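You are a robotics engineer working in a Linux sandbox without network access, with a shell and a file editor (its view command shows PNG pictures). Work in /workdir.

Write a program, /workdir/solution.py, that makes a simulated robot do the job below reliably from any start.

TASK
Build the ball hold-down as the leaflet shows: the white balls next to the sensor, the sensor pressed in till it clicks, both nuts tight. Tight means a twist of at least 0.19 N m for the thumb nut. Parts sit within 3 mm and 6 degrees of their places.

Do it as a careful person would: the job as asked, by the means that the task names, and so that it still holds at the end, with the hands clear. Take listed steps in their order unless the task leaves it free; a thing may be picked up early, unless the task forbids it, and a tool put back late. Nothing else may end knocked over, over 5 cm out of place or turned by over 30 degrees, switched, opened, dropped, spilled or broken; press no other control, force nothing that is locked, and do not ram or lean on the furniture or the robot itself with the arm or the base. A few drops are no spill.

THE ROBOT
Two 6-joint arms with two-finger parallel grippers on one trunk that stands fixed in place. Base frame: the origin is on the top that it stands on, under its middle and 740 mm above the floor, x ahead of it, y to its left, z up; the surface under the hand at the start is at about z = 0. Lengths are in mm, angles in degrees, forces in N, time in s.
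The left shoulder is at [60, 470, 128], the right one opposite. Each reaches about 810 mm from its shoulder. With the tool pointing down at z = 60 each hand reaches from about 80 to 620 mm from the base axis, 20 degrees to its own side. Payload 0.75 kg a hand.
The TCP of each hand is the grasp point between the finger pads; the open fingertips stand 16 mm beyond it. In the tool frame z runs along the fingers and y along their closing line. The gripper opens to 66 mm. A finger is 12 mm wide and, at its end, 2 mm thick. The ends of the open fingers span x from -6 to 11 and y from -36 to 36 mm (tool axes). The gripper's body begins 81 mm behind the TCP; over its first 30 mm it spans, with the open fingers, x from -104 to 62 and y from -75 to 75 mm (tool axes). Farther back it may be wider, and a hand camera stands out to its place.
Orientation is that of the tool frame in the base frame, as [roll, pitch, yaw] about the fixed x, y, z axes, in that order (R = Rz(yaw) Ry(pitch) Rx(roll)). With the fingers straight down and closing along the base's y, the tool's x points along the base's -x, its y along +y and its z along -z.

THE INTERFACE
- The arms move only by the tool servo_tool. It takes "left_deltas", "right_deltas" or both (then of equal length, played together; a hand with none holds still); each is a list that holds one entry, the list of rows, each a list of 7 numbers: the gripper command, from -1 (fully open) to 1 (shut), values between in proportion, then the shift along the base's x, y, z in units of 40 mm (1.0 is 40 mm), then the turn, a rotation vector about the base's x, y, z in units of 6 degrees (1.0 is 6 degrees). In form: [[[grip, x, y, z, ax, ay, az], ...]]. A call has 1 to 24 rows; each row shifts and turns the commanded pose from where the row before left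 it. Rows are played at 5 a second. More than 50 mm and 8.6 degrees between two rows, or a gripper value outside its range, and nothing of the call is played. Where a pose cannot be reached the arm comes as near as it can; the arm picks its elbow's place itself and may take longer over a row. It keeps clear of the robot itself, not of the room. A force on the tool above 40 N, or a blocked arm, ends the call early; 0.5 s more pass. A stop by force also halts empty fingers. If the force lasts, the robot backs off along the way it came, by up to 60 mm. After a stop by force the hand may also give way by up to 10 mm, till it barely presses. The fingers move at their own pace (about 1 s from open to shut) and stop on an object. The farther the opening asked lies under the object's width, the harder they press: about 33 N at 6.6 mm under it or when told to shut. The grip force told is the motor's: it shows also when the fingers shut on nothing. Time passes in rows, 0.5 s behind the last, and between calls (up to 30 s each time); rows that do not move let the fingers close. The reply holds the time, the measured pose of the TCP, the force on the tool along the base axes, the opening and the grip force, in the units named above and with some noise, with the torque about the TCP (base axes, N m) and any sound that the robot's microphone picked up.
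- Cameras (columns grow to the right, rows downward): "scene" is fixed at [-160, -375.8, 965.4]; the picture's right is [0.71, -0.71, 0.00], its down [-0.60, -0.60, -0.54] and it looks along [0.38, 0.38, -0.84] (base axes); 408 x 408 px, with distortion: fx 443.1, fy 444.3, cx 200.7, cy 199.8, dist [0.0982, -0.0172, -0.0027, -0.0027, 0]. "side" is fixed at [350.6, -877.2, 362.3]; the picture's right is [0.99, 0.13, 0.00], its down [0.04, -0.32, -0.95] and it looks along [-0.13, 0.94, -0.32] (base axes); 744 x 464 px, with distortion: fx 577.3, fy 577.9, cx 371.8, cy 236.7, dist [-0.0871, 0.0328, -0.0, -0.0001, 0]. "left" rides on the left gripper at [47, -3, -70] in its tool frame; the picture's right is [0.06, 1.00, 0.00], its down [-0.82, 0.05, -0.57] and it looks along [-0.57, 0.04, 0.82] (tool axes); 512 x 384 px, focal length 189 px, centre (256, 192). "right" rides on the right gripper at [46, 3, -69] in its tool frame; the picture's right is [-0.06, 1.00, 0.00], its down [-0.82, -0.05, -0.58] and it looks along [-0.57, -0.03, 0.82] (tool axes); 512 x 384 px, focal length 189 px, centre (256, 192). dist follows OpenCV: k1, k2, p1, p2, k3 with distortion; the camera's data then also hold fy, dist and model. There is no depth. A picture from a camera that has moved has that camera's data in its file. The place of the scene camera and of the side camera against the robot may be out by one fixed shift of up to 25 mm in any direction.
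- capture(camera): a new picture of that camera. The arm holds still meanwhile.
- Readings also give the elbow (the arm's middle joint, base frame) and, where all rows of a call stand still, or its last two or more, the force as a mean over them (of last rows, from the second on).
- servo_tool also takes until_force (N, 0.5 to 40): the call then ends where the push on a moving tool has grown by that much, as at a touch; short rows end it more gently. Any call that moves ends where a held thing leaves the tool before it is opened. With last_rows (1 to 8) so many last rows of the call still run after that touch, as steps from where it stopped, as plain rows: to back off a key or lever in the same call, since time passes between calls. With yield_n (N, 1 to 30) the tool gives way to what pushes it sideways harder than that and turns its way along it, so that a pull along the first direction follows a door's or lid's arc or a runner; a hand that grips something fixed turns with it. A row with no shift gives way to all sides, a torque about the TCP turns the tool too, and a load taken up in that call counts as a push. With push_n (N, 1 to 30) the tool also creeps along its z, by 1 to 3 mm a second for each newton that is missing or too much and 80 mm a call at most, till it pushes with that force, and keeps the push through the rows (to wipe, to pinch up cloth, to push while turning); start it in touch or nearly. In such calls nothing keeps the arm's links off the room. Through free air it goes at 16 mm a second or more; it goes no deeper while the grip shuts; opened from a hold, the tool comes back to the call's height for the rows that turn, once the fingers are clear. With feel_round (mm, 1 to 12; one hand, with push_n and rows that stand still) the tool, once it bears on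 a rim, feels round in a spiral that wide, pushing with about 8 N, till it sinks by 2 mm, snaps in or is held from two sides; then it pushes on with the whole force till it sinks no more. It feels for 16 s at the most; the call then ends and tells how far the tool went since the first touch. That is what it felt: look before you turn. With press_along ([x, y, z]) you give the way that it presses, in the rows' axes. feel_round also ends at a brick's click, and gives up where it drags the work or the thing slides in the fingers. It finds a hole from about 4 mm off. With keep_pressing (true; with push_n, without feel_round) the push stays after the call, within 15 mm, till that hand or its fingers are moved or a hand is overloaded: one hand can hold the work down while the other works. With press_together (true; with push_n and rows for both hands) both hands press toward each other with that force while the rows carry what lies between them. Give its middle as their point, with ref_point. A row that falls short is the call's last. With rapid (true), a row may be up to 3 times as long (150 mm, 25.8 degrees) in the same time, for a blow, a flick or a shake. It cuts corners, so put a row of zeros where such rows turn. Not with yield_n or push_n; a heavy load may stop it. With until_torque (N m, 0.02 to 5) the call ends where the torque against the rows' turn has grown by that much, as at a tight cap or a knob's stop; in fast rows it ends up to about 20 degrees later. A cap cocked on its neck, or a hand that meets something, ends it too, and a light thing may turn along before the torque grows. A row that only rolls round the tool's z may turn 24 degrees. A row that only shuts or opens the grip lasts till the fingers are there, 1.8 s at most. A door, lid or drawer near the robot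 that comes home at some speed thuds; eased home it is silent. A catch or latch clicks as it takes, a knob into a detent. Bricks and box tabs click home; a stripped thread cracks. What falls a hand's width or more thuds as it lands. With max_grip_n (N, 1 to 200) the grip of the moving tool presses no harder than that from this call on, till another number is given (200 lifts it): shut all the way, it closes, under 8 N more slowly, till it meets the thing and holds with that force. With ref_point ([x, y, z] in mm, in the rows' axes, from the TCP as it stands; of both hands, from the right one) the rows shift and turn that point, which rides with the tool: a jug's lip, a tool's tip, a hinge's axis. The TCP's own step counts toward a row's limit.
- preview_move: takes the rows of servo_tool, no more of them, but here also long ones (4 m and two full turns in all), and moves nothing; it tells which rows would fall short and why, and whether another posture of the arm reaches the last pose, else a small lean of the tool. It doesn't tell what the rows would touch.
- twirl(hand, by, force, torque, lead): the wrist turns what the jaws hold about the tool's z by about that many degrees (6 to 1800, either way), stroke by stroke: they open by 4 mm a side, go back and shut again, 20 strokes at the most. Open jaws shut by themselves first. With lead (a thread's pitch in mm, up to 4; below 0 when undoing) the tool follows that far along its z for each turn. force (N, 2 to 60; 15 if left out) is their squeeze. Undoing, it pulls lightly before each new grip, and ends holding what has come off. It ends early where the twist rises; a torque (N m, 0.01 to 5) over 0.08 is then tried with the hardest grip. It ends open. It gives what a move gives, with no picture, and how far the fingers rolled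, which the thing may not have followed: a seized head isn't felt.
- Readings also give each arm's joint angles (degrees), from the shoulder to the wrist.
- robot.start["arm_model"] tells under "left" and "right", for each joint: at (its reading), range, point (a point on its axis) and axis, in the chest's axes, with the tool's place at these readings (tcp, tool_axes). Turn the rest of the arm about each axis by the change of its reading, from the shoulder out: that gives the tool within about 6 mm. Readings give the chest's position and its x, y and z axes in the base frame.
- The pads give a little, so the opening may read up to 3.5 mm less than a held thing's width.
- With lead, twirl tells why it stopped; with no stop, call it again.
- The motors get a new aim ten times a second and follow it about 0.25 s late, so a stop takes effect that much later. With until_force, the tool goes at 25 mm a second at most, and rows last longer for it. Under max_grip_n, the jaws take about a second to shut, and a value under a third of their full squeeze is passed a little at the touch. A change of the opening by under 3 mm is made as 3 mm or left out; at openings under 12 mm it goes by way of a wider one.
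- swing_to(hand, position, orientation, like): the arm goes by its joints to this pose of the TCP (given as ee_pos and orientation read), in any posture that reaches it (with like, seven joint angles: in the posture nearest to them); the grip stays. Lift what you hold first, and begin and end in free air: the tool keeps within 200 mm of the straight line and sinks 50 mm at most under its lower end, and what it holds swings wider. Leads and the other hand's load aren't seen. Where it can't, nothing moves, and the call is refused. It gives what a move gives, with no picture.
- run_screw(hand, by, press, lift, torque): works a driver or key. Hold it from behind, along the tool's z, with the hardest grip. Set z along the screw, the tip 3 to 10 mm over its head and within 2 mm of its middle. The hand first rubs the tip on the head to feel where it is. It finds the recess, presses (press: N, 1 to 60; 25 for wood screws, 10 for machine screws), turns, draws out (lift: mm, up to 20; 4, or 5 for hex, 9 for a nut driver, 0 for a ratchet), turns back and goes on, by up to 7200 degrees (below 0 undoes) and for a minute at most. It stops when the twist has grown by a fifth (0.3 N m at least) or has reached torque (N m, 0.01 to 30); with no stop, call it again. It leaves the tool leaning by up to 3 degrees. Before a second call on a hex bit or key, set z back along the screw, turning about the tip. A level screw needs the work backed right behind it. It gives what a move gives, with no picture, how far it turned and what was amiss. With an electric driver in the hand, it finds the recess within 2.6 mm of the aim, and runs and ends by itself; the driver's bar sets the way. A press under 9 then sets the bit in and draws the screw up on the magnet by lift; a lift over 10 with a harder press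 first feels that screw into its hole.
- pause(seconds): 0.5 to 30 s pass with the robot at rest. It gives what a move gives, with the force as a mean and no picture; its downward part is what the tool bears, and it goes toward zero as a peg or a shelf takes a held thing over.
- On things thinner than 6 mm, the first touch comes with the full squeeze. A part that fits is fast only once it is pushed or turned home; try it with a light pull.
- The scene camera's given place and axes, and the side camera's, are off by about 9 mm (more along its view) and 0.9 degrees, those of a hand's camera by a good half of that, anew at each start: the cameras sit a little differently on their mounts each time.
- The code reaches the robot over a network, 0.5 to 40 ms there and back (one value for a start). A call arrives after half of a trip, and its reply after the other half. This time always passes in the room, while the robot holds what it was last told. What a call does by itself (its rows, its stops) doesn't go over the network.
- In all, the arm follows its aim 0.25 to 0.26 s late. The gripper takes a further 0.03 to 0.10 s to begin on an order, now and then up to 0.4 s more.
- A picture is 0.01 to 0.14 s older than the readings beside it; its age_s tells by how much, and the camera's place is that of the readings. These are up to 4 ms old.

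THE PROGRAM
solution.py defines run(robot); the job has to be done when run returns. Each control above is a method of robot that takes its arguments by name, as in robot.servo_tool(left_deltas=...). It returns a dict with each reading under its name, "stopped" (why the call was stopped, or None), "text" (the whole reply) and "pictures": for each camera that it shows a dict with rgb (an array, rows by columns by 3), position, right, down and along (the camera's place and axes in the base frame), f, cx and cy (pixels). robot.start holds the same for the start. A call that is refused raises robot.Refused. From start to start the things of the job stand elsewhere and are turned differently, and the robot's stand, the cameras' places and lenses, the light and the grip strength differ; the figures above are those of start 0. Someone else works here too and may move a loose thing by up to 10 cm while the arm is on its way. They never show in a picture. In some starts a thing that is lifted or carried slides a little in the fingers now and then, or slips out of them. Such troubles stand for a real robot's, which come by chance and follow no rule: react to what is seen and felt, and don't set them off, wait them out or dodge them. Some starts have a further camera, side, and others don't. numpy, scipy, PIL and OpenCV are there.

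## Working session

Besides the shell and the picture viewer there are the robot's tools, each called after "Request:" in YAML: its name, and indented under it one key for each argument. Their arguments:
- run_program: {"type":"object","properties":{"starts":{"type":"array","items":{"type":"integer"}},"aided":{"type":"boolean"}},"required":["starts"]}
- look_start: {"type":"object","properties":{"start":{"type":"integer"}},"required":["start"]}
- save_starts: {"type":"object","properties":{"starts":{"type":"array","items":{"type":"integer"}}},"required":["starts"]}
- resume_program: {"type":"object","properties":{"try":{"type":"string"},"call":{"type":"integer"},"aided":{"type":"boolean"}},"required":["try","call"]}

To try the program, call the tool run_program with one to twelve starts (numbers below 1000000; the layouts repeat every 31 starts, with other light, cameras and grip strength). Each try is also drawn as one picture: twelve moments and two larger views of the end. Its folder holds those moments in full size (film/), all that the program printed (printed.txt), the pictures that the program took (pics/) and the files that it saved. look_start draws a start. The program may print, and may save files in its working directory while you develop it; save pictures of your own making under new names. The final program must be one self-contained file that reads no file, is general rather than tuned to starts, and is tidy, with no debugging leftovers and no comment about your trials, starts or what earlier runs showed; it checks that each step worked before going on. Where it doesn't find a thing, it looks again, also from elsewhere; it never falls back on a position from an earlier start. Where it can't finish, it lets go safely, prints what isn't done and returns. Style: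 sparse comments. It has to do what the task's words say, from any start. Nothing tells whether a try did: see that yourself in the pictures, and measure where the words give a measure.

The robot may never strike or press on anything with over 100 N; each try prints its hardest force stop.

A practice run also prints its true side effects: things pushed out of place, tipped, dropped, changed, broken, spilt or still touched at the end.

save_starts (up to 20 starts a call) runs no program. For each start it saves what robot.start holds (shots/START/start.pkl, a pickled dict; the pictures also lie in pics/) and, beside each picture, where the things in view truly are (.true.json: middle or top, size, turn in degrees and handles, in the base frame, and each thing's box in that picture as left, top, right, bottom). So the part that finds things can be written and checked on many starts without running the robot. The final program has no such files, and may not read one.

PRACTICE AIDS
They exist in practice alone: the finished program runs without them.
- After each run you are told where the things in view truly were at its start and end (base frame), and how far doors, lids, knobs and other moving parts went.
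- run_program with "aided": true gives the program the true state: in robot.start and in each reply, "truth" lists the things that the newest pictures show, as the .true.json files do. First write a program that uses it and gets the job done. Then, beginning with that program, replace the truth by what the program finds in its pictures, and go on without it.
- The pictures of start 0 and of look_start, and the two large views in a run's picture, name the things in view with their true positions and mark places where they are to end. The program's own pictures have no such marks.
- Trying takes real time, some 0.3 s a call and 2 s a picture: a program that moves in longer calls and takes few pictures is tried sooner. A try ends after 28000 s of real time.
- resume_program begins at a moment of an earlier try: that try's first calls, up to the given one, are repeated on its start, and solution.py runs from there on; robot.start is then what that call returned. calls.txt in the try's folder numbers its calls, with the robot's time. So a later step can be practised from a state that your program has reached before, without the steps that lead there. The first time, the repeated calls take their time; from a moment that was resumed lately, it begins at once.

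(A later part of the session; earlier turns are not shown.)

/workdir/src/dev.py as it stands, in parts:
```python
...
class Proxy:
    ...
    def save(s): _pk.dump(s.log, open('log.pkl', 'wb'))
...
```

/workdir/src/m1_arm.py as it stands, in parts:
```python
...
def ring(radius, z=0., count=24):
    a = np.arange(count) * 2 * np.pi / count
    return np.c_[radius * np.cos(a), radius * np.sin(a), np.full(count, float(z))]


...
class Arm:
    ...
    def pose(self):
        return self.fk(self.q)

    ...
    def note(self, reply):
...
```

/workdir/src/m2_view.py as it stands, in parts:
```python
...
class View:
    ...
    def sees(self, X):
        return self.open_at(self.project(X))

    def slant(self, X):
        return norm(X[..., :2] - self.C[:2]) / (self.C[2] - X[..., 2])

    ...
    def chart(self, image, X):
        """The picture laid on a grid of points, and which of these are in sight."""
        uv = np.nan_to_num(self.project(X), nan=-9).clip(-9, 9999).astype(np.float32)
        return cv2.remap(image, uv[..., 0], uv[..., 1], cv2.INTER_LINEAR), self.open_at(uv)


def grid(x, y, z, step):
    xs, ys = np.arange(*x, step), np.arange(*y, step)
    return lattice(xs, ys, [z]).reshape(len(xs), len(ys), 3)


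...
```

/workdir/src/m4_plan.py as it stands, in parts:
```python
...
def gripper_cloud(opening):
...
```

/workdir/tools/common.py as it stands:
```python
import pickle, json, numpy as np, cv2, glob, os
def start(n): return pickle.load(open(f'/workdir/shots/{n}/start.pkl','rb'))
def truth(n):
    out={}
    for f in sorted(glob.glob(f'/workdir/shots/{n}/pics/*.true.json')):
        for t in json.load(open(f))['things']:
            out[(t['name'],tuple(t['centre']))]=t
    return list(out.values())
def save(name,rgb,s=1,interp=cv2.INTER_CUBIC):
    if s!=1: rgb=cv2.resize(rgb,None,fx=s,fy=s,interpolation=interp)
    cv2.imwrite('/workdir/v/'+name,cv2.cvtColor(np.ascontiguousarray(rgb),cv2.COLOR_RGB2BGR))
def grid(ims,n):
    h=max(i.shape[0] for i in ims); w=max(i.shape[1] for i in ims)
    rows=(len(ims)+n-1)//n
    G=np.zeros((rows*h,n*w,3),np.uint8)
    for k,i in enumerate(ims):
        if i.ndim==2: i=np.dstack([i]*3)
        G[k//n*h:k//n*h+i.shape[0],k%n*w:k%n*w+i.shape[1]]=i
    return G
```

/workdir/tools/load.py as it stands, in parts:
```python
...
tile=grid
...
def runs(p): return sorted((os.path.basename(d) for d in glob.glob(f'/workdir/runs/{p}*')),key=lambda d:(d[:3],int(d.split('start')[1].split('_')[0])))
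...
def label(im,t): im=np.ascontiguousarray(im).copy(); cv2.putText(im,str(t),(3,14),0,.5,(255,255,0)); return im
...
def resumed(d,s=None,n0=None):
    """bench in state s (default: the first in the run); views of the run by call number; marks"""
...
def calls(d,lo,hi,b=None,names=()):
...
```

View /workdir/v/a.png

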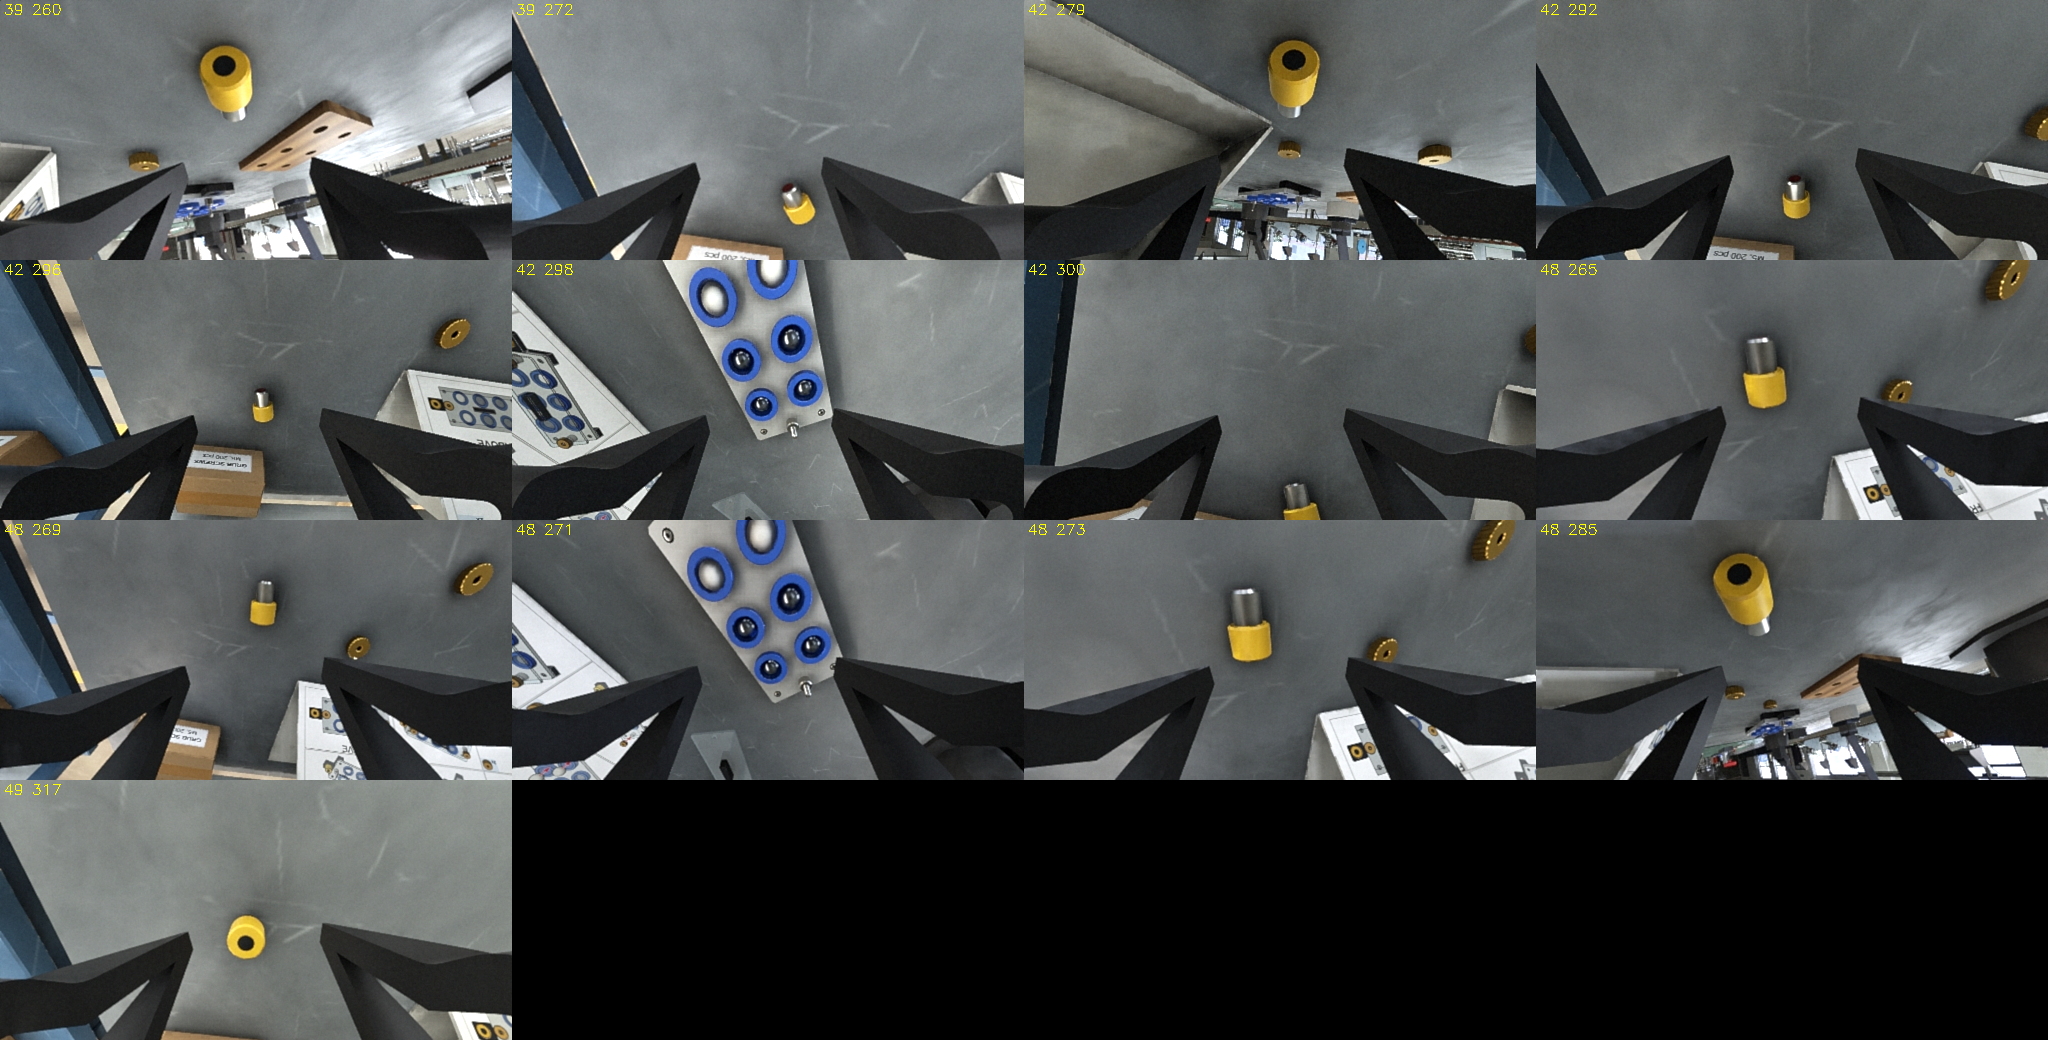

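```bash
cd /workdir/tools; python - <<'E'
from load import *
for d,n in (('037_start39',266),('037_start42',286),('037_start49',311),('037_start42',312),('037_start42',325)):
    b=resumed(d); a=b.arms[1]; a.note(b.replies[n][2]); p,R=a.pose(); X=p+gripper_cloud(26)@R.T
    print(d,n,p,R[:,2],R[:,0],'lowest far pts',X[X[:,0]>560][np.argsort(X[X[:,0]>560][:,2])[:4]] if (X[:,0]>560).any() else X[X[:,0].argmax()], 'lowest body', X[gripper_cloud(26)[:,2]<-70][:,2].min())
    T=np.array(b.replies[n][2]['right_ft_torque']); F=np.array(b.replies[n][2]['right_wrist_force']); print('   F',F,'T',T,'line through',p+np.cross(F,T)/(F@F)*1000)
ims=[]
for s in (8,11,18,0,1,2,3,4):
    im=cv2.imread(glob.glob(f'/workdir/shots/{s}/pics/*scene.png')[0])[...,::-1]; ims.append(label(im,s))
save('a.png',tile(ims,4))
E
```

```text
037_start39 266 [ 452.7  -386.66   64.26] [-0.66 -0.12 -0.74] [-0.73 -0.13  0.67] lowest far pts [[ 569.02 -289.86   54.13]
 [ 573.39 -314.48   54.18]
 [ 577.76 -339.09   54.23]
 [ 582.12 -363.71   54.29]] lowest body 54.125412865179
   F [-6.  -1.1 24. ] T [ 0.31 -3.19 -0.01] line through [ 577.57 -374.62   96.03]
037_start42 286 [ 454.66 -416.8    65.68] [-0.66 -0.11 -0.74] [-0.73 -0.12  0.67] lowest far pts [[ 571.73 -320.94   55.26]
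 [ 575.9  -345.59   55.32]
 [ 580.07 -370.24   55.38]
 [ 584.24 -394.89   55.44]] lowest body 55.261463123220544
   F [-9.1 -0.3 29.6] T [ 0.39 -4.04  0.04] line through [ 579.34 -404.38  104.13]
037_start49 311 [ 489.08 -428.15   64.98] [-0.57  0.35 -0.75] [-0.65  0.36  0.67] lowest far pts [[ 565.74 -558.61   54.71]
 [ 578.21 -536.95   55.23]
 [ 590.68 -515.29   55.74]
 [ 603.16 -493.63   56.26]] lowest body 54.711691907575144
   F [-7.7  0.4 25.9] T [-1.71 -3.9  -0.61] line through [ 627.06 -495.23  107.04]
037_start42 312 [ 593.   -391.42   86.84] [ 0.04  0.17 -0.98] [-0.94 -0.34 -0.1 ] lowest far pts [[ 590.64 -406.01   67.89]
 [ 589.77 -403.69   68.27]
 [ 602.81 -401.64   69.19]
 [ 601.94 -399.33   69.56]] lowest body 149.17539702623924
   F [ 0.1 -0.2  3.1] T [-0.06 -0.11  0.01] line through [ 628.1  -410.78   84.46]
037_start42 325 [ 579.48 -382.72   49.96] [-0.04  0.16 -0.99] [-0.93 -0.36 -0.02] lowest far pts [[ 576.04 -397.58   31.39]
 [ 588.17 -392.9    31.7 ]
 [ 575.14 -395.28   31.81]
 [ 587.27 -390.61   32.12]] lowest body 115.8505409532591
   F [-4.3  1.5  5.9] T [-0.22 -0.31 -0.18] line through [ 607.55 -420.02   79.89]
```

View /workdir/v/a.png

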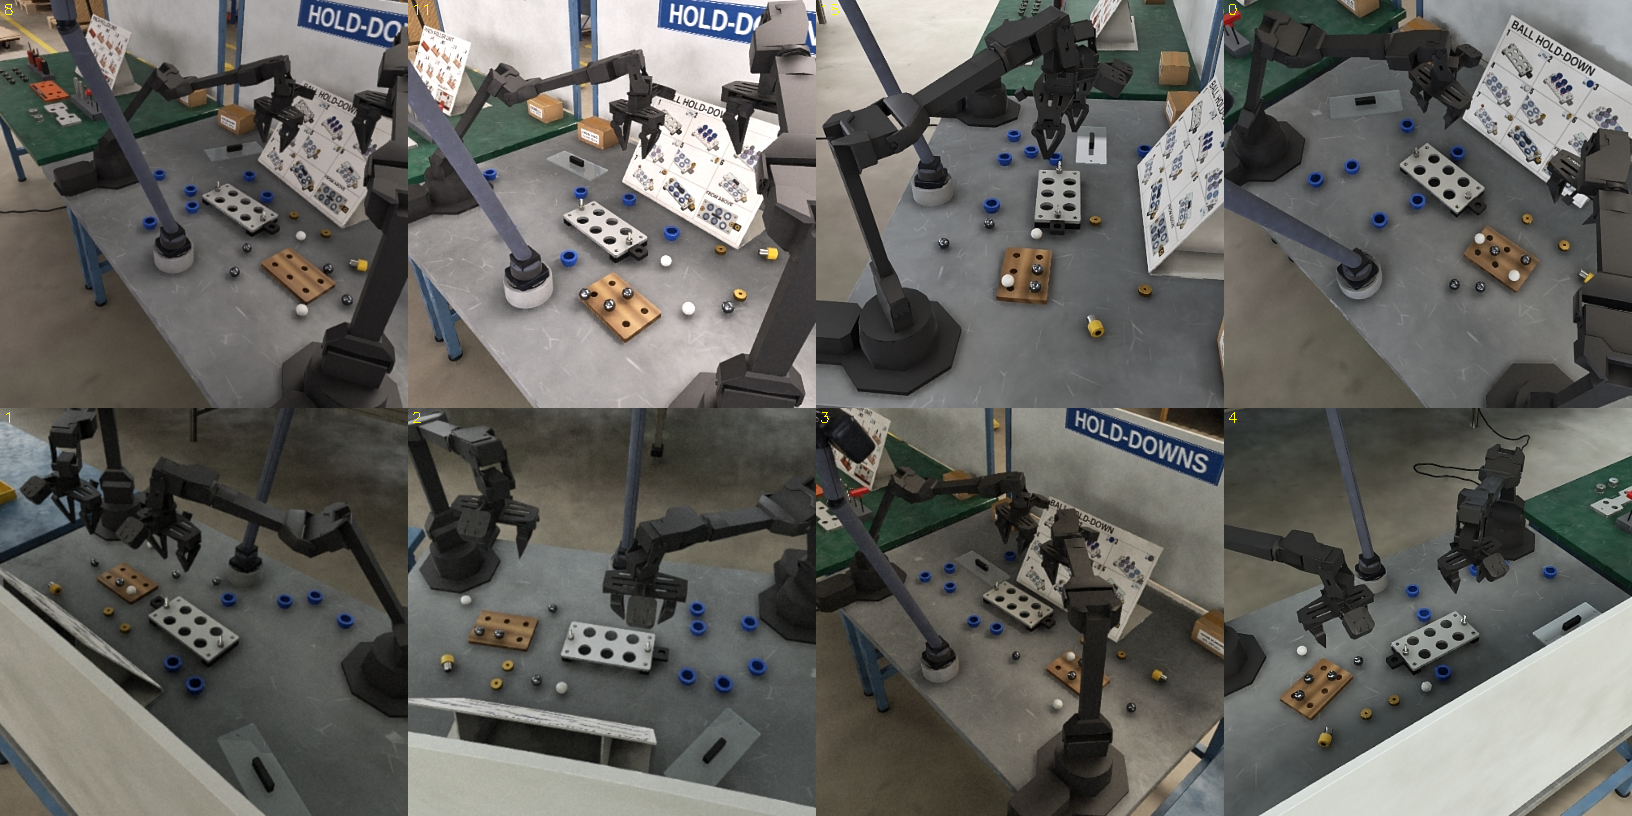

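```bash
cd /workdir/tools; cat > t.py <<'E'
from load import *
ims=[]
for d in runs('037'):
    b=resumed(d); row=[]
    for side in (1,-1):
        X=grid((480,800),(250,680) if side>0 else (-680,-250),0,2.)
        c=np.array([640,450*side,0.])
        vs=[v for v in b.V.values() if v.C[2]>180 and v.sees(c+ring(50)).all()]
        if not vs: row.append(np.zeros(X.shape,np.uint8)); continue
        v=min(vs,key=lambda v:v.slant(c)); im,seen=v.chart(v.rgb,X); im=np.clip(im*1.3*seen[...,None],0,255).astype(np.uint8)
        for x in (550,600,650,700): im[(x-480)//2,::4]=(255,0,0)
        for y in (300,400,500,600): im[::4,int((y*side-X[0,0,1])//2)]=(255,0,0)
        row.append(label(im[::-1,::-1],d[9:]))
    ims.append(np.hstack(row))
save('a.png',tile(ims,4))
E
python t.py
```

```text
(no output)
```

View /workdir/v/a.png

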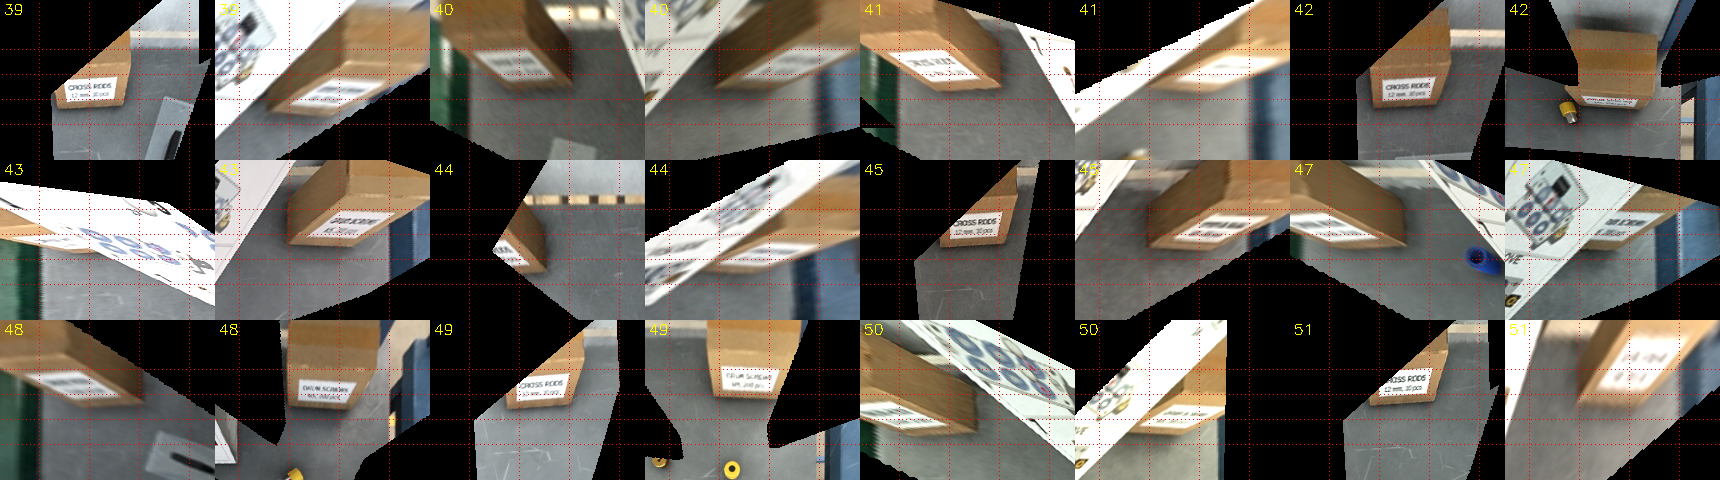

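```bash
cd /workdir/tools; python - <<'E'
from load import *
ims=[]
for d,lo,hi in (('037_start40',312,338),('037_start40',388,398),('037_start49',298,305),('037_start49',371,383)):
    b=resumed(d); print(d); calls(d,lo,hi,b,names=('nut',) if lo!=298 else ('sensor',))
    ims+=[label(np.clip(b.V[n].rgb[:260]*1.3,0,255).astype(np.uint8),f'{d[9:]} {n}') for n in range(lo,hi+1) if n in b.V]
save('a.png',tile(ims,4))
E
```

```text
037_start40
312 capture right
      tag=sits kind=nut off=[-0.14 -0.1  -0.18] support=0.93 exposure=1.0
313 r 17 tips [ 270.3 -452.5  243.9] tilt 0 F [1.2, 1.5, -0.1] w 37.8   ([449.0, -65.0, 7.0], 0) ([286.0, -17.0, 58.0], 0)
314 l 24 tips [459.8 119.1 251.3] tilt 20 F [-3.7, 2.1, -1.5] w 66.0   ([449.0, -65.0, 7.0], 0) ([286.0, -17.0, 58.0], 0)
315 l 13 tips [443.4 -71.1  59.4] tilt 22 F [-1.7, 2.0, 0.7] w 66.0   ([449.0, -65.0, 7.0], 0) ([286.0, -17.0, 58.0], 0)
316 capture left
      tag=close kind=nut upright=True p=[448.4  -66.16  14.18] was=[447.62 -66.     7.  ] support=0.85
      tag=level kind=nut doubts=[1.44 1.76] count=1
317 l 3 tips [449.7 -66.8  34.7] tilt 22 F [0.8, -0.5, 0.6] w 39.0   ([449.0, -65.0, 7.0], 0) ([286.0, -17.0, 58.0], 0)
318 l 2 tips [447.4 -69.6  35.5] tilt 22 F [-0.4, 2.7, -0.5] w 39.0   ([449.0, -65.0, 7.0], 0) ([286.0, -17.0, 58.0], 0)
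319 l 3 tips [450.8 -68.6  18.7] tilt 22 F [0.2, -0.5, 1.2] w 39.0   ([449.0, -65.0, 7.0], 0) ([286.0, -17.0, 58.0], 0)
320 l 1 tips [450.4 -68.5  16.9] tilt 22 F [-0.1, -0.9, 0.7] w 0.0   ([449.0, -65.0, 7.0], 0) ([286.0, -17.0, 58.0], 0)
321 l 1 tips [450.  -68.7  16.4] tilt 22 F [0.5, -1.2, 1.6] w 39.0   ([449.0, -65.0, 7.0], 0) ([286.0, -17.0, 58.0], 0)
      tag=trouble text=the fingers missed the nut
322 l 4 tips [450.5 -67.6  51.8] tilt 21 F [-2.9, 3.3, -0.5] w 39.0   ([449.0, -65.0, 7.0], 0) ([286.0, -17.0, 58.0], 0)
323 l 1 tips [451.2 -67.6  57.3] tilt 22 F [-3.4, 4.7, 0.2] w 66.0   ([449.0, -65.0, 7.0], 0) ([286.0, -17.0, 58.0], 0)
324 l 24 tips [413.2 -14.1 191.3] tilt 27 F [3.7, -4.5, 1.1] w 66.0   ([449.0, -65.0, 7.0], 0) ([286.0, -17.0, 58.0], 0)
325 l 6 tips [414.2 -11.2 153. ] tilt 25 F [0.0, 0.6, 0.0] w 66.0   ([449.0, -65.0, 7.0], 0) ([286.0, -17.0, 58.0], 0)
326 capture left
327 l 7 tips [295.6  74.9 172.7] tilt 6 F [1.3, -2.1, 1.4] w 66.0   ([449.0, -65.0, 7.0], 0) ([286.0, -17.0, 58.0], 0)
328 capture left
      tag=sits kind=nut off=[0. 0. 0.] support=0.0 exposure=0.0
329 l 9 tips [444.  -58.9  68.2] tilt 20 F [-3.4, 4.5, -1.0] w 66.0   ([449.0, -65.0, 7.0], 0) ([286.0, -17.0, 58.0], 0)
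330 capture left
      tag=close kind=nut upright=True p=[446.83 -64.21  10.17] was=[447.97 -66.05   7.  ] support=0.77
      tag=level kind=nut doubts=[0.63 2.57] count=1
331 l 24 tips [436.8 -55.4 172. ] tilt 27 F [2.5, -3.3, 1.7] w 66.0   ([449.0, -65.0, 7.0], 0) ([286.0, -17.0, 58.0], 0)
332 l 9 tips [449.3 -67.   54.9] tilt 22 F [-0.1, -0.2, 1.0] w 66.0   ([449.0, -65.0, 7.0], 0) ([286.0, -17.0, 58.0], 0)
333 capture left
      tag=close kind=nut upright=True p=[448.74 -66.35  14.35] was=[447.79 -66.51   7.  ] support=0.81
      tag=level kind=nut doubts=[1.47 1.73] count=1
334 l 3 tips [449.8 -69.2  36. ] tilt 22 F [1.3, -1.4, 1.1] w 39.0   ([449.0, -65.0, 7.0], 0) ([286.0, -17.0, 58.0], 0)
335 l 3 tips [450.5 -69.6  20.1] tilt 22 F [0.3, -1.4, 0.0] w 39.0   ([449.0, -65.0, 7.0], 0) ([286.0, -17.0, 58.0], 0)
336 l 2 tips [449.7 -69.3  18.3] tilt 22 F [4.2, -5.4, -0.1] w 39.0   ([449.0, -65.0, 7.0], 0) ([286.0, -17.0, 58.0], 0)
337 l 1 tips [449.5 -69.8  18.8] tilt 22 F [3.5, -4.0, -0.3] w 0.0   ([449.0, -65.0, 7.0], 0) ([286.0, -17.0, 58.0], 0)
338 l 1 tips [449.2 -70.   19.3] tilt 22 F [3.3, -4.5, -1.0] w 39.0   ([449.0, -65.0, 7.0], 0) ([286.0, -17.0, 58.0], 0)
      tag=trouble text=the fingers missed the nut
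037_start40
388 capture right
389 r 16 tips [ 272.3 -453.   246.3] tilt 0 F [0.5, 1.3, 1.1] w 65.8   ([444.0, -61.0, 7.0], 0) ([286.0, -17.0, 58.0], 0)
390 l 14 tips [293.   75.1 170.9] tilt 5 F [-1.7, 1.8, -0.7] w 66.0   ([444.0, -61.0, 7.0], 0) ([286.0, -17.0, 58.0], 0)
391 capture left
      tag=sits kind=nut off=[0. 0. 0.] support=0.0 exposure=0.11
392 l 9 tips [440.7 -62.2  55.9] tilt 20 F [-3.6, 4.8, -0.4] w 66.0   ([444.0, -61.0, 7.0], 0) ([286.0, -17.0, 58.0], 0)
393 capture left
      tag=close kind=nut upright=True p=[442.18 -60.9   10.42] was=[441.54 -60.06   7.  ] support=0.77
      tag=level kind=nut doubts=[0.68 2.52] count=1
394 l 4 tips [444.  -64.1  23.9] tilt 20 F [0.0, -0.4, 0.8] w 39.0   ([444.0, -61.0, 7.0], 0) ([286.0, -17.0, 58.0], 0)
395 l 3 tips [443.4 -63.9   2.6] tilt 20 F [0.5, -1.0, 1.2] w 39.0   ([444.0, -61.0, 7.0], 0) ([286.0, -17.0, 58.0], 0)
396 l 2 tips [443.8 -64.6   7.1] tilt 20 F [3.4, -4.4, -0.7] w 39.0   ([444.0, -61.0, 7.0], 0) ([286.0, -17.0, 58.0], 0)
397 l 1 tips [444.5 -63.9   7.3] tilt 20 F [3.6, -5.6, -0.6] w 24.4   ([444.0, -61.0, 7.0], 0) ([286.0, -17.0, 58.0], 0)
398 l 4 tips [443.2 -62.2  51. ] tilt 20 F [-2.3, 4.2, -1.5] w 24.4   ([443.0, -60.0, 51.0], 0) ([286.0, -17.0, 58.0], 0)
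      tag=fetched kind=nut arm=left place=[-94.   0.  32.]
037_start49
298 capture right
      tag=sits kind=white middle=1.82 bright=1.88
      tag=state kind=the white balls
299 r 14 tips [ 414.1 -400.1   59.4] tilt 46 F [2.9, -0.8, -0.4] w 66.0  
300 capture right
      tag=close kind=sensor upright=False p=[ 415.75 -399.57   14.36] was=[ 415.24 -398.4    13.  ] support=0.98
      tag=level kind=sensor doubts=[0.27 1.73] count=1
301 r 4 tips [ 414.  -394.5   33. ] tilt 46 F [0.0, -0.2, 0.5] w 39.1  
302 r 3 tips [ 413.9 -394.5   12.6] tilt 46 F [0.8, -0.9, 7.3] w 38.8  
303 r 2 tips [ 413.9 -394.5   12.4] tilt 46 F [0.8, -0.7, 9.8] w 38.8  
304 r 2 tips [ 413.9 -394.5   12.4] tilt 46 F [1.4, -2.1, 12.5] w 38.4  
305 r 2 tips [ 414.  -394.4   12.3] tilt 46 F [-2.0, -1.2, 13.7] w 38.4  
037_start49
371 l 4 tips [318.9   5.1  87.5] tilt 0 F [-0.4, 0.0, -1.2] w 26.4   ([409.0, -77.0, 7.0], 0) ([508.0, -293.0, 7.0], 0)
372 capture left
      tag=sits kind=cover off=[-0.04  0.64 -0.13] support=0.96 exposure=1.0
      tag=state kind=the cover
373 l 17 tips [266.9 451.3 239.4] tilt 0 F [1.2, -0.7, 1.8] w 26.4   ([409.0, -77.0, 7.0], 0) ([508.0, -293.0, 7.0], 0)
374 r 17 tips [412.  -72.3  55.6] tilt 0 F [-2.5, -3.1, 0.0] w 66.0   ([409.0, -77.0, 7.0], 0) ([508.0, -293.0, 7.0], 0)
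375 capture right
      tag=close kind=nut upright=True p=[409.06 -75.89  13.09] was=[411.92 -72.91   7.  ] support=0.75
      tag=level kind=nut doubts=[1.22 1.98] count=1
376 r 3 tips [407.7 -77.3  36.2] tilt 0 F [3.1, 3.1, -0.3] w 39.1   ([409.0, -77.0, 7.0], 0) ([508.0, -293.0, 7.0], 0)
377 r 3 tips [405.9 -76.5  14.6] tilt 0 F [-0.6, 0.3, 1.2] w 39.1   ([409.0, -77.0, 7.0], 0) ([508.0, -293.0, 7.0], 0)
378 r 2 tips [406.4 -75.9  15.6] tilt 0 F [-1.9, -2.9, -0.6] w 39.1   ([409.0, -77.0, 7.0], 0) ([508.0, -293.0, 7.0], 0)
379 r 1 tips [406.4 -75.8  15.7] tilt 0 F [-1.3, -1.7, -0.2] w 24.5   ([409.0, -78.0, 7.0], 0) ([508.0, -293.0, 7.0], 0)
380 r 5 tips [407.4 -76.4  68.7] tilt 0 F [-0.3, 0.2, -2.2] w 24.5   ([410.0, -79.0, 60.0], 0) ([508.0, -293.0, 7.0], 0)
      tag=fetched kind=nut arm=right place=[94.  0. 32.]
381 r 13 tips [322.7 -89.3  77.3] tilt 0 F [0.2, 0.5, 1.3] w 24.5   ([323.0, -87.0, 70.0], 1) ([508.0, -293.0, 7.0], 0)
382 r 2 tips [322.6 -88.7  75.2] tilt 0 F [0.9, 0.2, 5.3] w 24.5   ([323.0, -87.0, 68.0], 2) ([508.0, -293.0, 7.0], 0)
383 capture right
      tag=hand x=[-3.25 -2.17 12.19  0.   -0.    0.  ] support=0.9
      tag=trouble text=the nut hangs by its edge
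```

View /workdir/v/a.png

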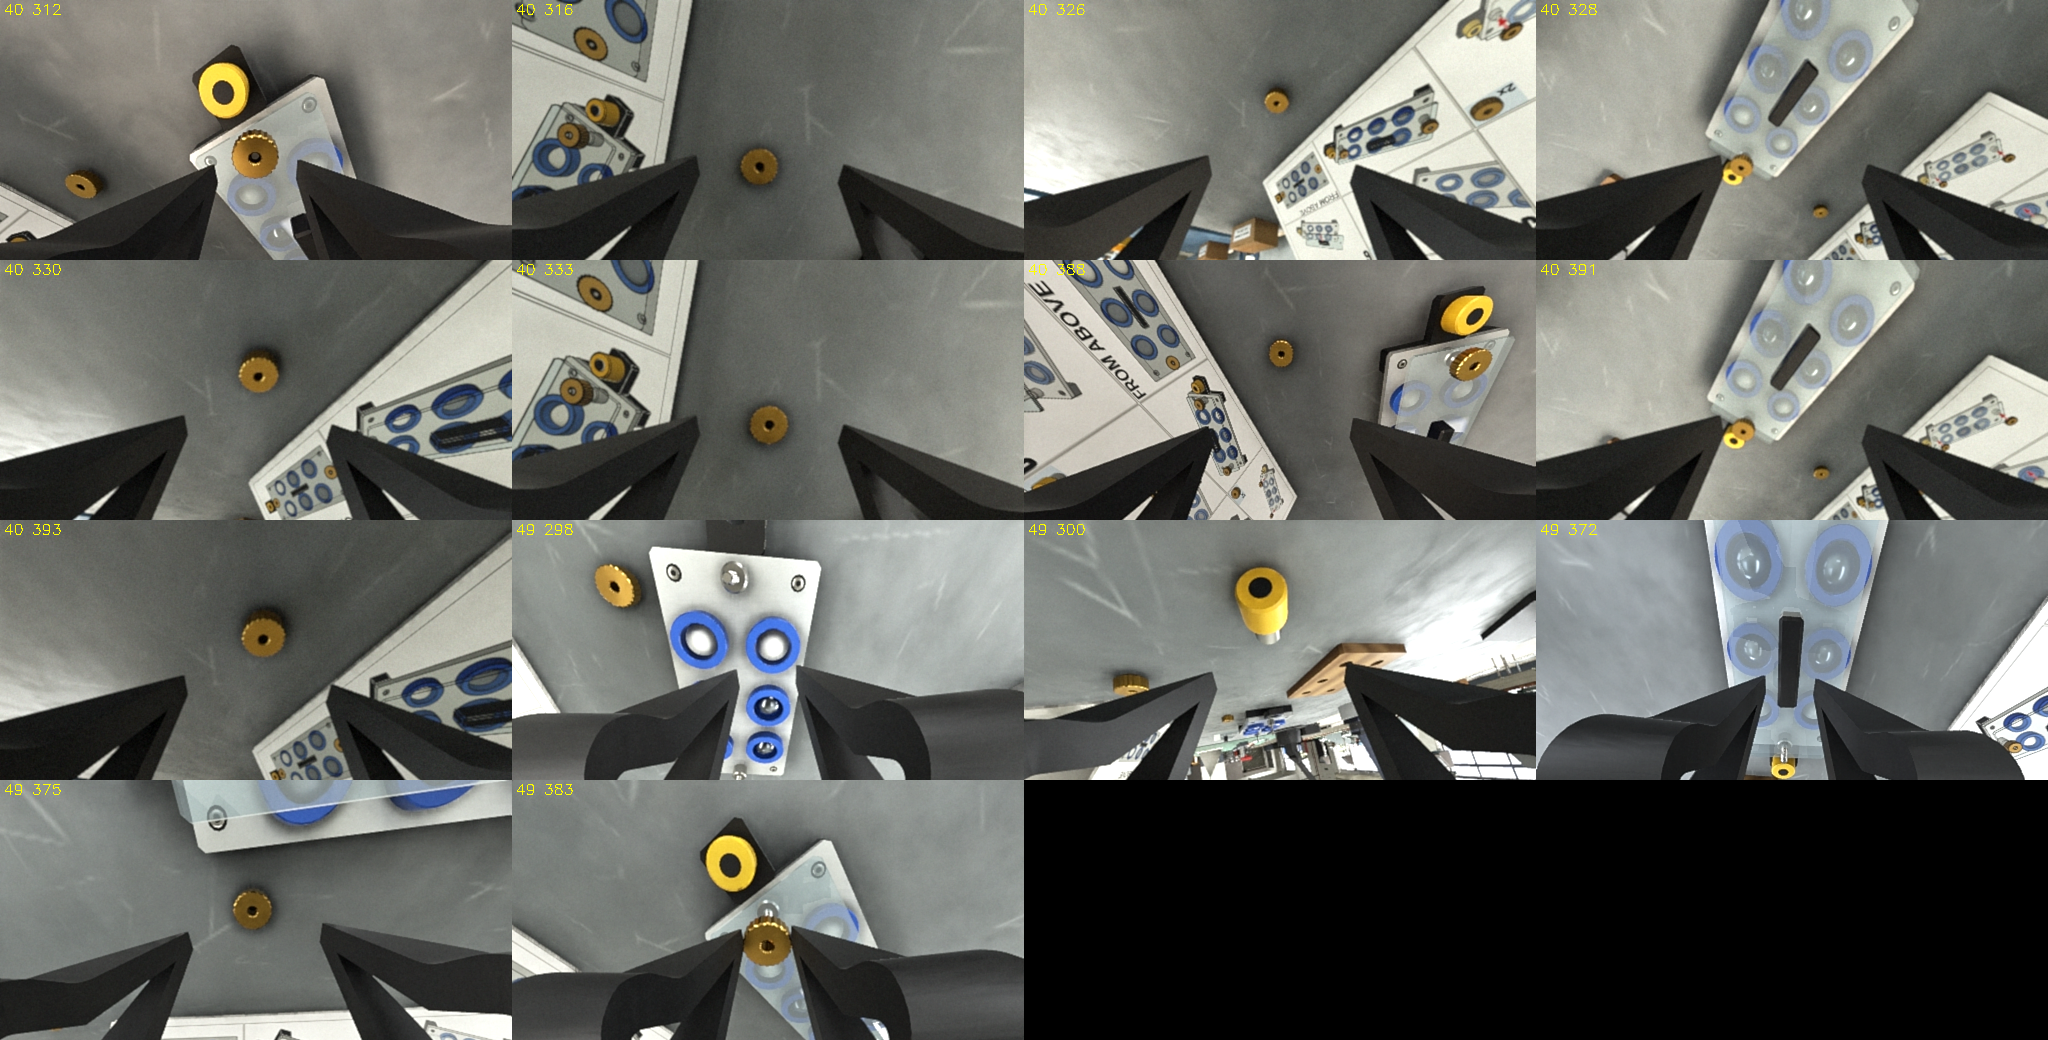

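```bash
cd /workdir/tools; sed -n '/nut/p' ../runs/037_start51/log.txt | cut -c1-220 | head -30; python - <<'E'
from load import *
ims=[]
for d,lo,hi in (('037_start51',346,358),('037_start51',472,484)):
    b=resumed(d); print(d); calls(d,lo,hi,b,names=('nut',))
    ims+=[label(np.clip(b.V[n].rgb[:260]*1.3,0,255).astype(np.uint8),f'{d[9:]} {n}') for n in range(lo,hi+1) if n in b.V]
save('a.png',tile(ims,4))
E
```

```text
  322 down nut [-0.1  0.5  3.8] [ 0.3  0.4 -3.7] [-0.   0.5 -8.3]
  331 TROUBLE the nut is not in the hand right [452.4 -60.9  70.6] 0.0 stopped in row 4 (right hand): the held thing left the tool; the commanded pose is now the measured one
  356 down nut [-0.3 -0.1  3.5] [-1.   0.4 -0.2] [-1.6  0.6 -0.8]
  358 TROUBLE the nut has turned between the fingers right [118.2 -83.6  86.5] 24.4 None
  392 down nut [-0.8 -0.3  3.7] [-2.7 -0.3 -0.7] [-2.9 -0.  -3.1] [-3.1 -0.2 -3.2] [-3.  -0.5 -4. ]
  394 TROUBLE the nut has turned between the fingers right [112.3 -81.3  82.8] 24.6 None
  421 down nut [-2.4  0.1  4.9] [-2.6  0.6 -0.5] [-2.7  0.8 -1.4]
  427 down nut [-1.5 -0.3  2.9] [-1.3 -0.9 -0.5] [-2.  -0.3 -0.9]
  435 down nut [-2.1 -0.2  3.9] [ 0.  -0.3 -1.4] [-0.2 -0.2 -1.5] [-0.6 -0.  -2. ]
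  442 down nut [-2.   0.2  3.9] [ 1.3  0.1 -2.6] [ 0.9  0.2 -2.8] [-0.3  0.8 -3.5]
  449 down nut [-2.   0.   3.5] [ 1.2 -0.3 -2.2] [ 0.4  0.  -2.6] [ 0.3  0.1 -2.6]
  456 down nut [-2.6 -0.2  4. ] [-0.1 -0.1 -2.7] [-0.8  0.1 -3.2] [-1.2  0.5 -3.6]
  456 TROUBLE the nut does not go onto the stud left [111.9 -88.3  79.2] 24.4 None
  482 down nut [-1.7  0.4  3.8] [-2.4  1.1  0.4] [-2.2  1.1 -0.5]
  484 TROUBLE the nut has turned between the fingers left [112.  -94.9  84.5] 24.3 None
  499 TROUBLE the nut is not where it was seen left [173.9 119.3  70.4] 65.5 None
  523 down nut [-2.  -0.1  3.6] [-3.4  0.5  1.4] [-3.3  1.  -0.5]
  525 TROUBLE the nut has turned between the fingers left [113.6 -93.6  85.6] 24.8 None
  552 down nut [-1.4 -0.3  3.6] [-2.1  1.5  1.1] [-2.3  1.8 -0.1]
  554 TROUBLE the nut has turned between the fingers left [113.6 -93.4  86.4] 24.8 None
  582 down nut [-2.  -0.3  3.7] [-2.1  0.   1.3] [-2.3  0.1  0.8]
  584 TROUBLE the nut has turned between the fingers left [114.4 -92.7  86. ] 24.4 None
  611 down nut [-1.3  0.5  3.6] [-1.8  0.7  0.9] [-2.   0.7  0.5]
  613 TROUBLE the nut has turned between the fingers left [111.5 -93.3  85.2] 24.4 None
  628 TROUBLE the nut is not where it was seen left [175.2 118.4  69.8] 65.5 None
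037_start51
346 r 2 tips [114.9 -86.9  73.1] tilt 0 F [-0.8, -2.5, -0.7] w 24.6   ([112.0, -87.0, 78.0], 180) ([298.0, -87.0, 58.0], 0)
347 capture right
      tag=hand x=[ 2.58 -0.02 -2.37  0.    0.21 -0.  ] support=0.73
348 r 4 tips [114.9 -83.9  68. ] tilt 12 F [0.3, 4.0, -1.2] w 24.6   ([111.0, -85.0, 73.0], 168) ([298.0, -87.0, 58.0], 0)
349 r 2 tips [117.  -84.4  67.2] tilt 12 F [-0.1, -1.8, -0.1] w 24.6   ([114.0, -85.0, 72.0], 168) ([298.0, -87.0, 58.0], 0)
350 r 2 tips [115.3 -85.5  66.8] tilt 11 F [-1.0, 0.0, -1.9] w 24.6   ([112.0, -86.0, 71.0], 169) ([298.0, -87.0, 58.0], 0)
351 r 2 tips [115.2 -85.1  66.9] tilt 11 F [-0.1, 0.6, -0.7] w 24.6   ([112.0, -86.0, 71.0], 169) ([298.0, -87.0, 58.0], 0)
352 r 2 tips [117.  -83.7  67.3] tilt 12 F [-0.6, 1.5, -0.4] w 24.6   ([113.0, -85.0, 72.0], 168) ([298.0, -87.0, 58.0], 0)
353 r 2 tips [115.3 -84.9  67.1] tilt 11 F [-0.7, 0.4, -0.5] w 24.6   ([112.0, -86.0, 71.0], 169) ([298.0, -87.0, 58.0], 0)
354 r 2 tips [115.7 -85.2  67.2] tilt 11 F [0.4, -1.2, -0.9] w 24.6   ([112.0, -86.0, 71.0], 169) ([298.0, -87.0, 58.0], 0)
355 r 5 tips [116.6 -83.9  63.7] tilt 12 F [-0.1, -2.8, 10.1] w 24.6   ([113.0, -85.0, 68.0], 176) ([298.0, -87.0, 58.0], 0)
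356 r 3 tips [116.9 -83.4  63.2] tilt 12 F [0.2, -3.3, 11.5] w 24.6   ([113.0, -84.0, 68.0], 179) ([298.0, -87.0, 58.0], 0)
357 r 4 tips [115.9 -85.5  70.5] tilt 0 F [0.6, -3.2, -1.4] w 24.4   ([113.0, -86.0, 76.0], 169) ([298.0, -87.0, 58.0], 0)
358 capture right
      tag=hand x=[ 4.36  0.37 -6.55 -0.    0.25  0.  ] support=0.59
      tag=trouble text=the nut has turned between the fingers
037_start51
472 l 4 tips [175.  110.7  24.9] tilt 10 F [-0.2, 0.0, 1.3] w 39.0   ([169.0, 111.0, 7.0], 180) ([298.0, -87.0, 58.0], 0)
473 l 3 tips [173.6 112.9   5.6] tilt 10 F [0.2, -0.3, 1.0] w 39.0   ([169.0, 111.0, 7.0], 180) ([298.0, -87.0, 58.0], 0)
474 l 1 tips [172.3 112.8   5.3] tilt 10 F [-0.6, 0.6, 2.9] w 24.4   ([169.0, 111.0, 7.0], 180) ([298.0, -87.0, 58.0], 0)
475 l 4 tips [171.9 112.1  56.3] tilt 10 F [0.1, -0.1, -1.5] w 24.4   ([169.0, 110.0, 58.0], 180) ([298.0, -87.0, 58.0], 0)
      tag=fetched kind=nut arm=left place=[94.  0. 32.]
476 l 10 tips [113.1 -88.1  80.6] tilt 10 F [0.1, 4.6, -0.6] w 24.4   ([110.0, -90.0, 84.0], 180) ([298.0, -87.0, 58.0], 0)
477 l 2 tips [112.2 -85.4  73.9] tilt 10 F [-0.1, -4.4, -0.8] w 24.4   ([109.0, -88.0, 77.0], 180) ([298.0, -87.0, 58.0], 0)
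478 capture left
      tag=hand x=[ 4.75 -0.1  -6.79  0.    0.24 -0.  ] support=0.6
479 l 5 tips [112.3 -94.4  67.7] tilt 24 F [0.6, -3.5, 0.1] w 24.4   ([109.0, -96.0, 71.0], 166) ([298.0, -87.0, 58.0], 0)
480 l 2 tips [112.4 -95.   68. ] tilt 24 F [0.9, 0.2, 0.2] w 24.4   ([109.0, -97.0, 71.0], 166) ([298.0, -87.0, 58.0], 0)
481 l 5 tips [112.7 -97.1  65.3] tilt 25 F [0.9, 0.0, 5.6] w 24.4   ([109.0, -99.0, 68.0], 178) ([298.0, -87.0, 58.0], 0)
482 l 3 tips [112.6 -97.3  64.4] tilt 25 F [-0.1, 0.6, 5.9] w 24.3   ([109.0, -99.0, 68.0], 179) ([298.0, -87.0, 58.0], 0)
483 l 5 tips [112.  -94.8  68.2] tilt 10 F [-0.3, 5.2, -1.4] w 24.3   ([109.0, -97.0, 71.0], 164) ([298.0, -87.0, 58.0], 0)
484 capture left
      tag=hand x=[ 4.8  -0.69 -8.2   0.    0.21 -0.  ] support=0.53
      tag=trouble text=the nut has turned between the fingers
```

View /workdir/v/a.png

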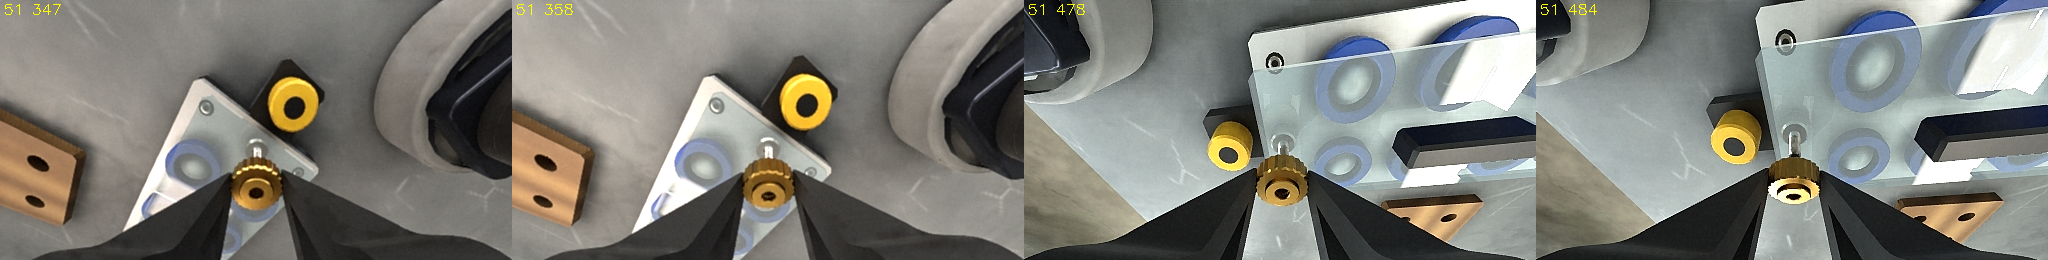

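```bash
cd /workdir/tools; python - <<'E'
from load import *
d='037_start51'; b=resumed(d); calls(d,326,332,b,names=('nut',))
d='037_start39'; b=resumed(d); calls(d,114,118,b,names=())
for n in (113,117,118,120,122):
    print(n,[(t['centre'],t['tilt']) for t in b.replies[n][2].get('truth') or [] if 'cup' in t['name']])
E
cd ..; grep -B7 "does not go" runs/037_start4[123]/log.txt | cut -c1-200
```

```text
326 r 9 tips [454.9 -63.8  57.4] tilt 10 F [-2.5, -1.0, -0.7] w 65.5   ([449.0, -62.0, 7.0], 0) ([298.0, -87.0, 58.0], 0)
327 capture right
      tag=close kind=nut upright=True p=[452.28 -64.06  11.99] was=[452.13 -61.54   7.  ] support=0.72
      tag=level kind=nut doubts=[1.  2.2] count=1
328 r 4 tips [450.7 -60.2  23. ] tilt 10 F [0.8, 0.2, 0.7] w 38.5   ([449.0, -62.0, 7.0], 0) ([298.0, -87.0, 58.0], 0)
329 r 3 tips [451.5 -60.2   5.1] tilt 10 F [0.2, 0.2, 1.6] w 38.5   ([449.0, -62.0, 7.0], 0) ([298.0, -87.0, 58.0], 0)
330 r 1 tips [451.3 -61.7   2.7] tilt 10 F [0.9, 1.2, 5.1] w 24.6   ([448.0, -62.0, 7.0], 0) ([298.0, -87.0, 58.0], 0)
331 r 4 tips [452.4 -61.1  54.3] tilt 10 F [-0.4, 0.8, -0.7] w 0.0  stopped in row 4 (right hand): the held thing left the tool; the commanded pose is now the measured one ([412.0, -90.0, 7.0], 180) ([298.0, -87.0, 58.0], 0)
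      tag=trouble text=the nut is not in the hand
332 r 4 tips [451.8 -61.2  81.4] tilt 10 F [0.0, -0.1, -1.4] w 0.0   ([412.0, -90.0, 7.0], 180) ([298.0, -87.0, 58.0], 0)
114 l 3 tips [ 17.2 150.1  11.9] tilt 0 F [-0.9, -0.8, 0.3] w 52.8  
115 l 1 tips [ 17.1 149.5  11.4] tilt 0 F [1.6, -1.4, 6.5] w 38.1  
116 l 4 tips [ 16.9 150.   63.6] tilt 0 F [1.0, 0.8, -2.2] w 38.1  
      tag=fetched kind=cup arm=left place=[  0. -27.   5.]
117 l 9 tips [207.3  58.6  75.9] tilt 0 F [-0.7, 1.7, -1.1] w 0.0  stopped in row 7 (left hand): the held thing left the tool; the commanded pose is now the measured one
      tag=trouble text=the left arm was stopped on its way
118 l 2 tips [207.4  58.5  83.6] tilt 0 F [0.3, -0.2, -0.9] w 0.0  
113 [([289.0, 61.0, 25.0], 0), ([285.0, 115.0, 25.0], 0), ([14.0, 149.0, 11.0], 0), ([239.0, 3.0, 25.0], 0), ([164.0, 352.0, 11.0], 0), ([231.0, 110.0, 25.0], 0)]
117 [([289.0, 61.0, 25.0], 0), ([285.0, 115.0, 25.0], 0), ([143.0, 66.0, 11.0], 0), ([239.0, 3.0, 25.0], 0), ([164.0, 352.0, 11.0], 0), ([231.0, 110.0, 25.0], 0)]
118 [([289.0, 61.0, 25.0], 0), ([285.0, 115.0, 25.0], 0), ([143.0, 66.0, 11.0], 0), ([239.0, 3.0, 25.0], 0), ([164.0, 352.0, 11.0], 0), ([231.0, 110.0, 25.0], 0)]
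120 [([289.0, 61.0, 25.0], 0), ([285.0, 115.0, 25.0], 0), ([143.0, 66.0, 11.0], 0), ([239.0, 3.0, 25.0], 0), ([164.0, 352.0, 11.0], 0), ([231.0, 110.0, 25.0], 0)]
122 [([289.0, 61.0, 25.0], 0), ([285.0, 115.0, 25.0], 0), ([143.0, 66.0, 11.0], 0), ([239.0, 3.0, 25.0], 0), ([164.0, 352.0, 11.0], 0), ([231.0, 110.0, 25.0], 0)]
runs/037_start41/log.txt-  323 down nut [-0.2  0.4  3.6] [-1.2 -0.  -4. ] [-1.3 -0.1 -9.2]
runs/037_start41/log.txt-  340 down nut [-1.2 -0.4  2.9] [-0.9 -0.3 -0. ] [-1.3 -0.3 -0.2]
runs/037_start41/log.txt-  345 down nut [-1.2 -0.2  3.5] [-2.4 -0.2 -0.2] [-2.4 -0.2 -0.3]
runs/037_start41/log.txt-  351 down nut [-0.8  0.5  2.7] [-2.   0.4  1. ] [-2.1  0.4  0.9]
runs/037_start41/log.txt-  356 down nut [-1.7  0.2  2.8] [-1.6  0.2  0.1] [-2.   0.1 -0.2]
runs/037_start41/log.txt-  367 down nut [-3.5 -0.2  8.7] [-2.  -0.1 -0.3] [-3.1 -0.4 -0.7]
runs/037_start41/log.txt-  373 down nut [-0.8  0.3  2.2] [-1.8  0.1  0.5] [-2.9  0.1 -0.3]
runs/037_start41/log.txt:  373 TROUBLE the nut does not go onto the stud right [288.3 134.8  81.9] 24.8 None
--
runs/037_start42/log.txt-  88 in [ -0.2  -0.5 -12. ]
runs/037_start42/log.txt-  102 in [ -0.3  -0.4 -12.9]
runs/037_start42/log.txt-  117 in [-0.6 -0.2 -9.7]
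runs/037_start42/log.txt-  132 in [-1.   0.9 -2.8]
runs/037_start42/log.txt-  136 in [-1.2  1.1 -3.1]
runs/037_start42/log.txt-  140 in [-1.   0.9 -3.2]
runs/037_start42/log.txt-  144 in [-1.3  1.1 -2.9]
runs/037_start42/log.txt:  144 TROUBLE the cup does not go in left [236.7  83.7  49.6] 38.5 None
--
runs/037_start43/log.txt-  370 down nut [0.1 0.4 3.4] [ 0.6  0.1 -1.7] [-1.   0.6 -5.9] [-1.2  0.6 -9.9]
runs/037_start43/log.txt-  386 down nut [-1.4 -0.2  4.7] [-1.  -0.6  0.3] [-2.  -0.6 -1.3]
runs/037_start43/log.txt-  395 down nut [-0.4 -0.2  2.1] [ 0.7 -0.1 -0.2] [-0.2 -0.5 -1.4]
runs/037_start43/log.txt-  401 down nut [-1.8 -0.6  3.6] [-2.4  0.2 -0.5] [-2.5  0.1 -0.5]
runs/037_start43/log.txt-  406 down nut [-2.6 -0.3  3.8] [-0.7 -0.7 -0.4] [-3.  -0.8 -1.7]
runs/037_start43/log.txt-  412 down nut [-0.5  0.2  0.8] [-1.2  0.1 -0.1] [-1.3  0.2 -0.2]
runs/037_start43/log.txt-  422 down nut [-2.  -0.6  3.3] [-0.6 -0.4  0. ] [-1.4 -0.4 -0.5]
runs/037_start43/log.txt:  422 TROUBLE the nut does not go onto the stud right [363.8  93.2  79.8] 24.6 None
```

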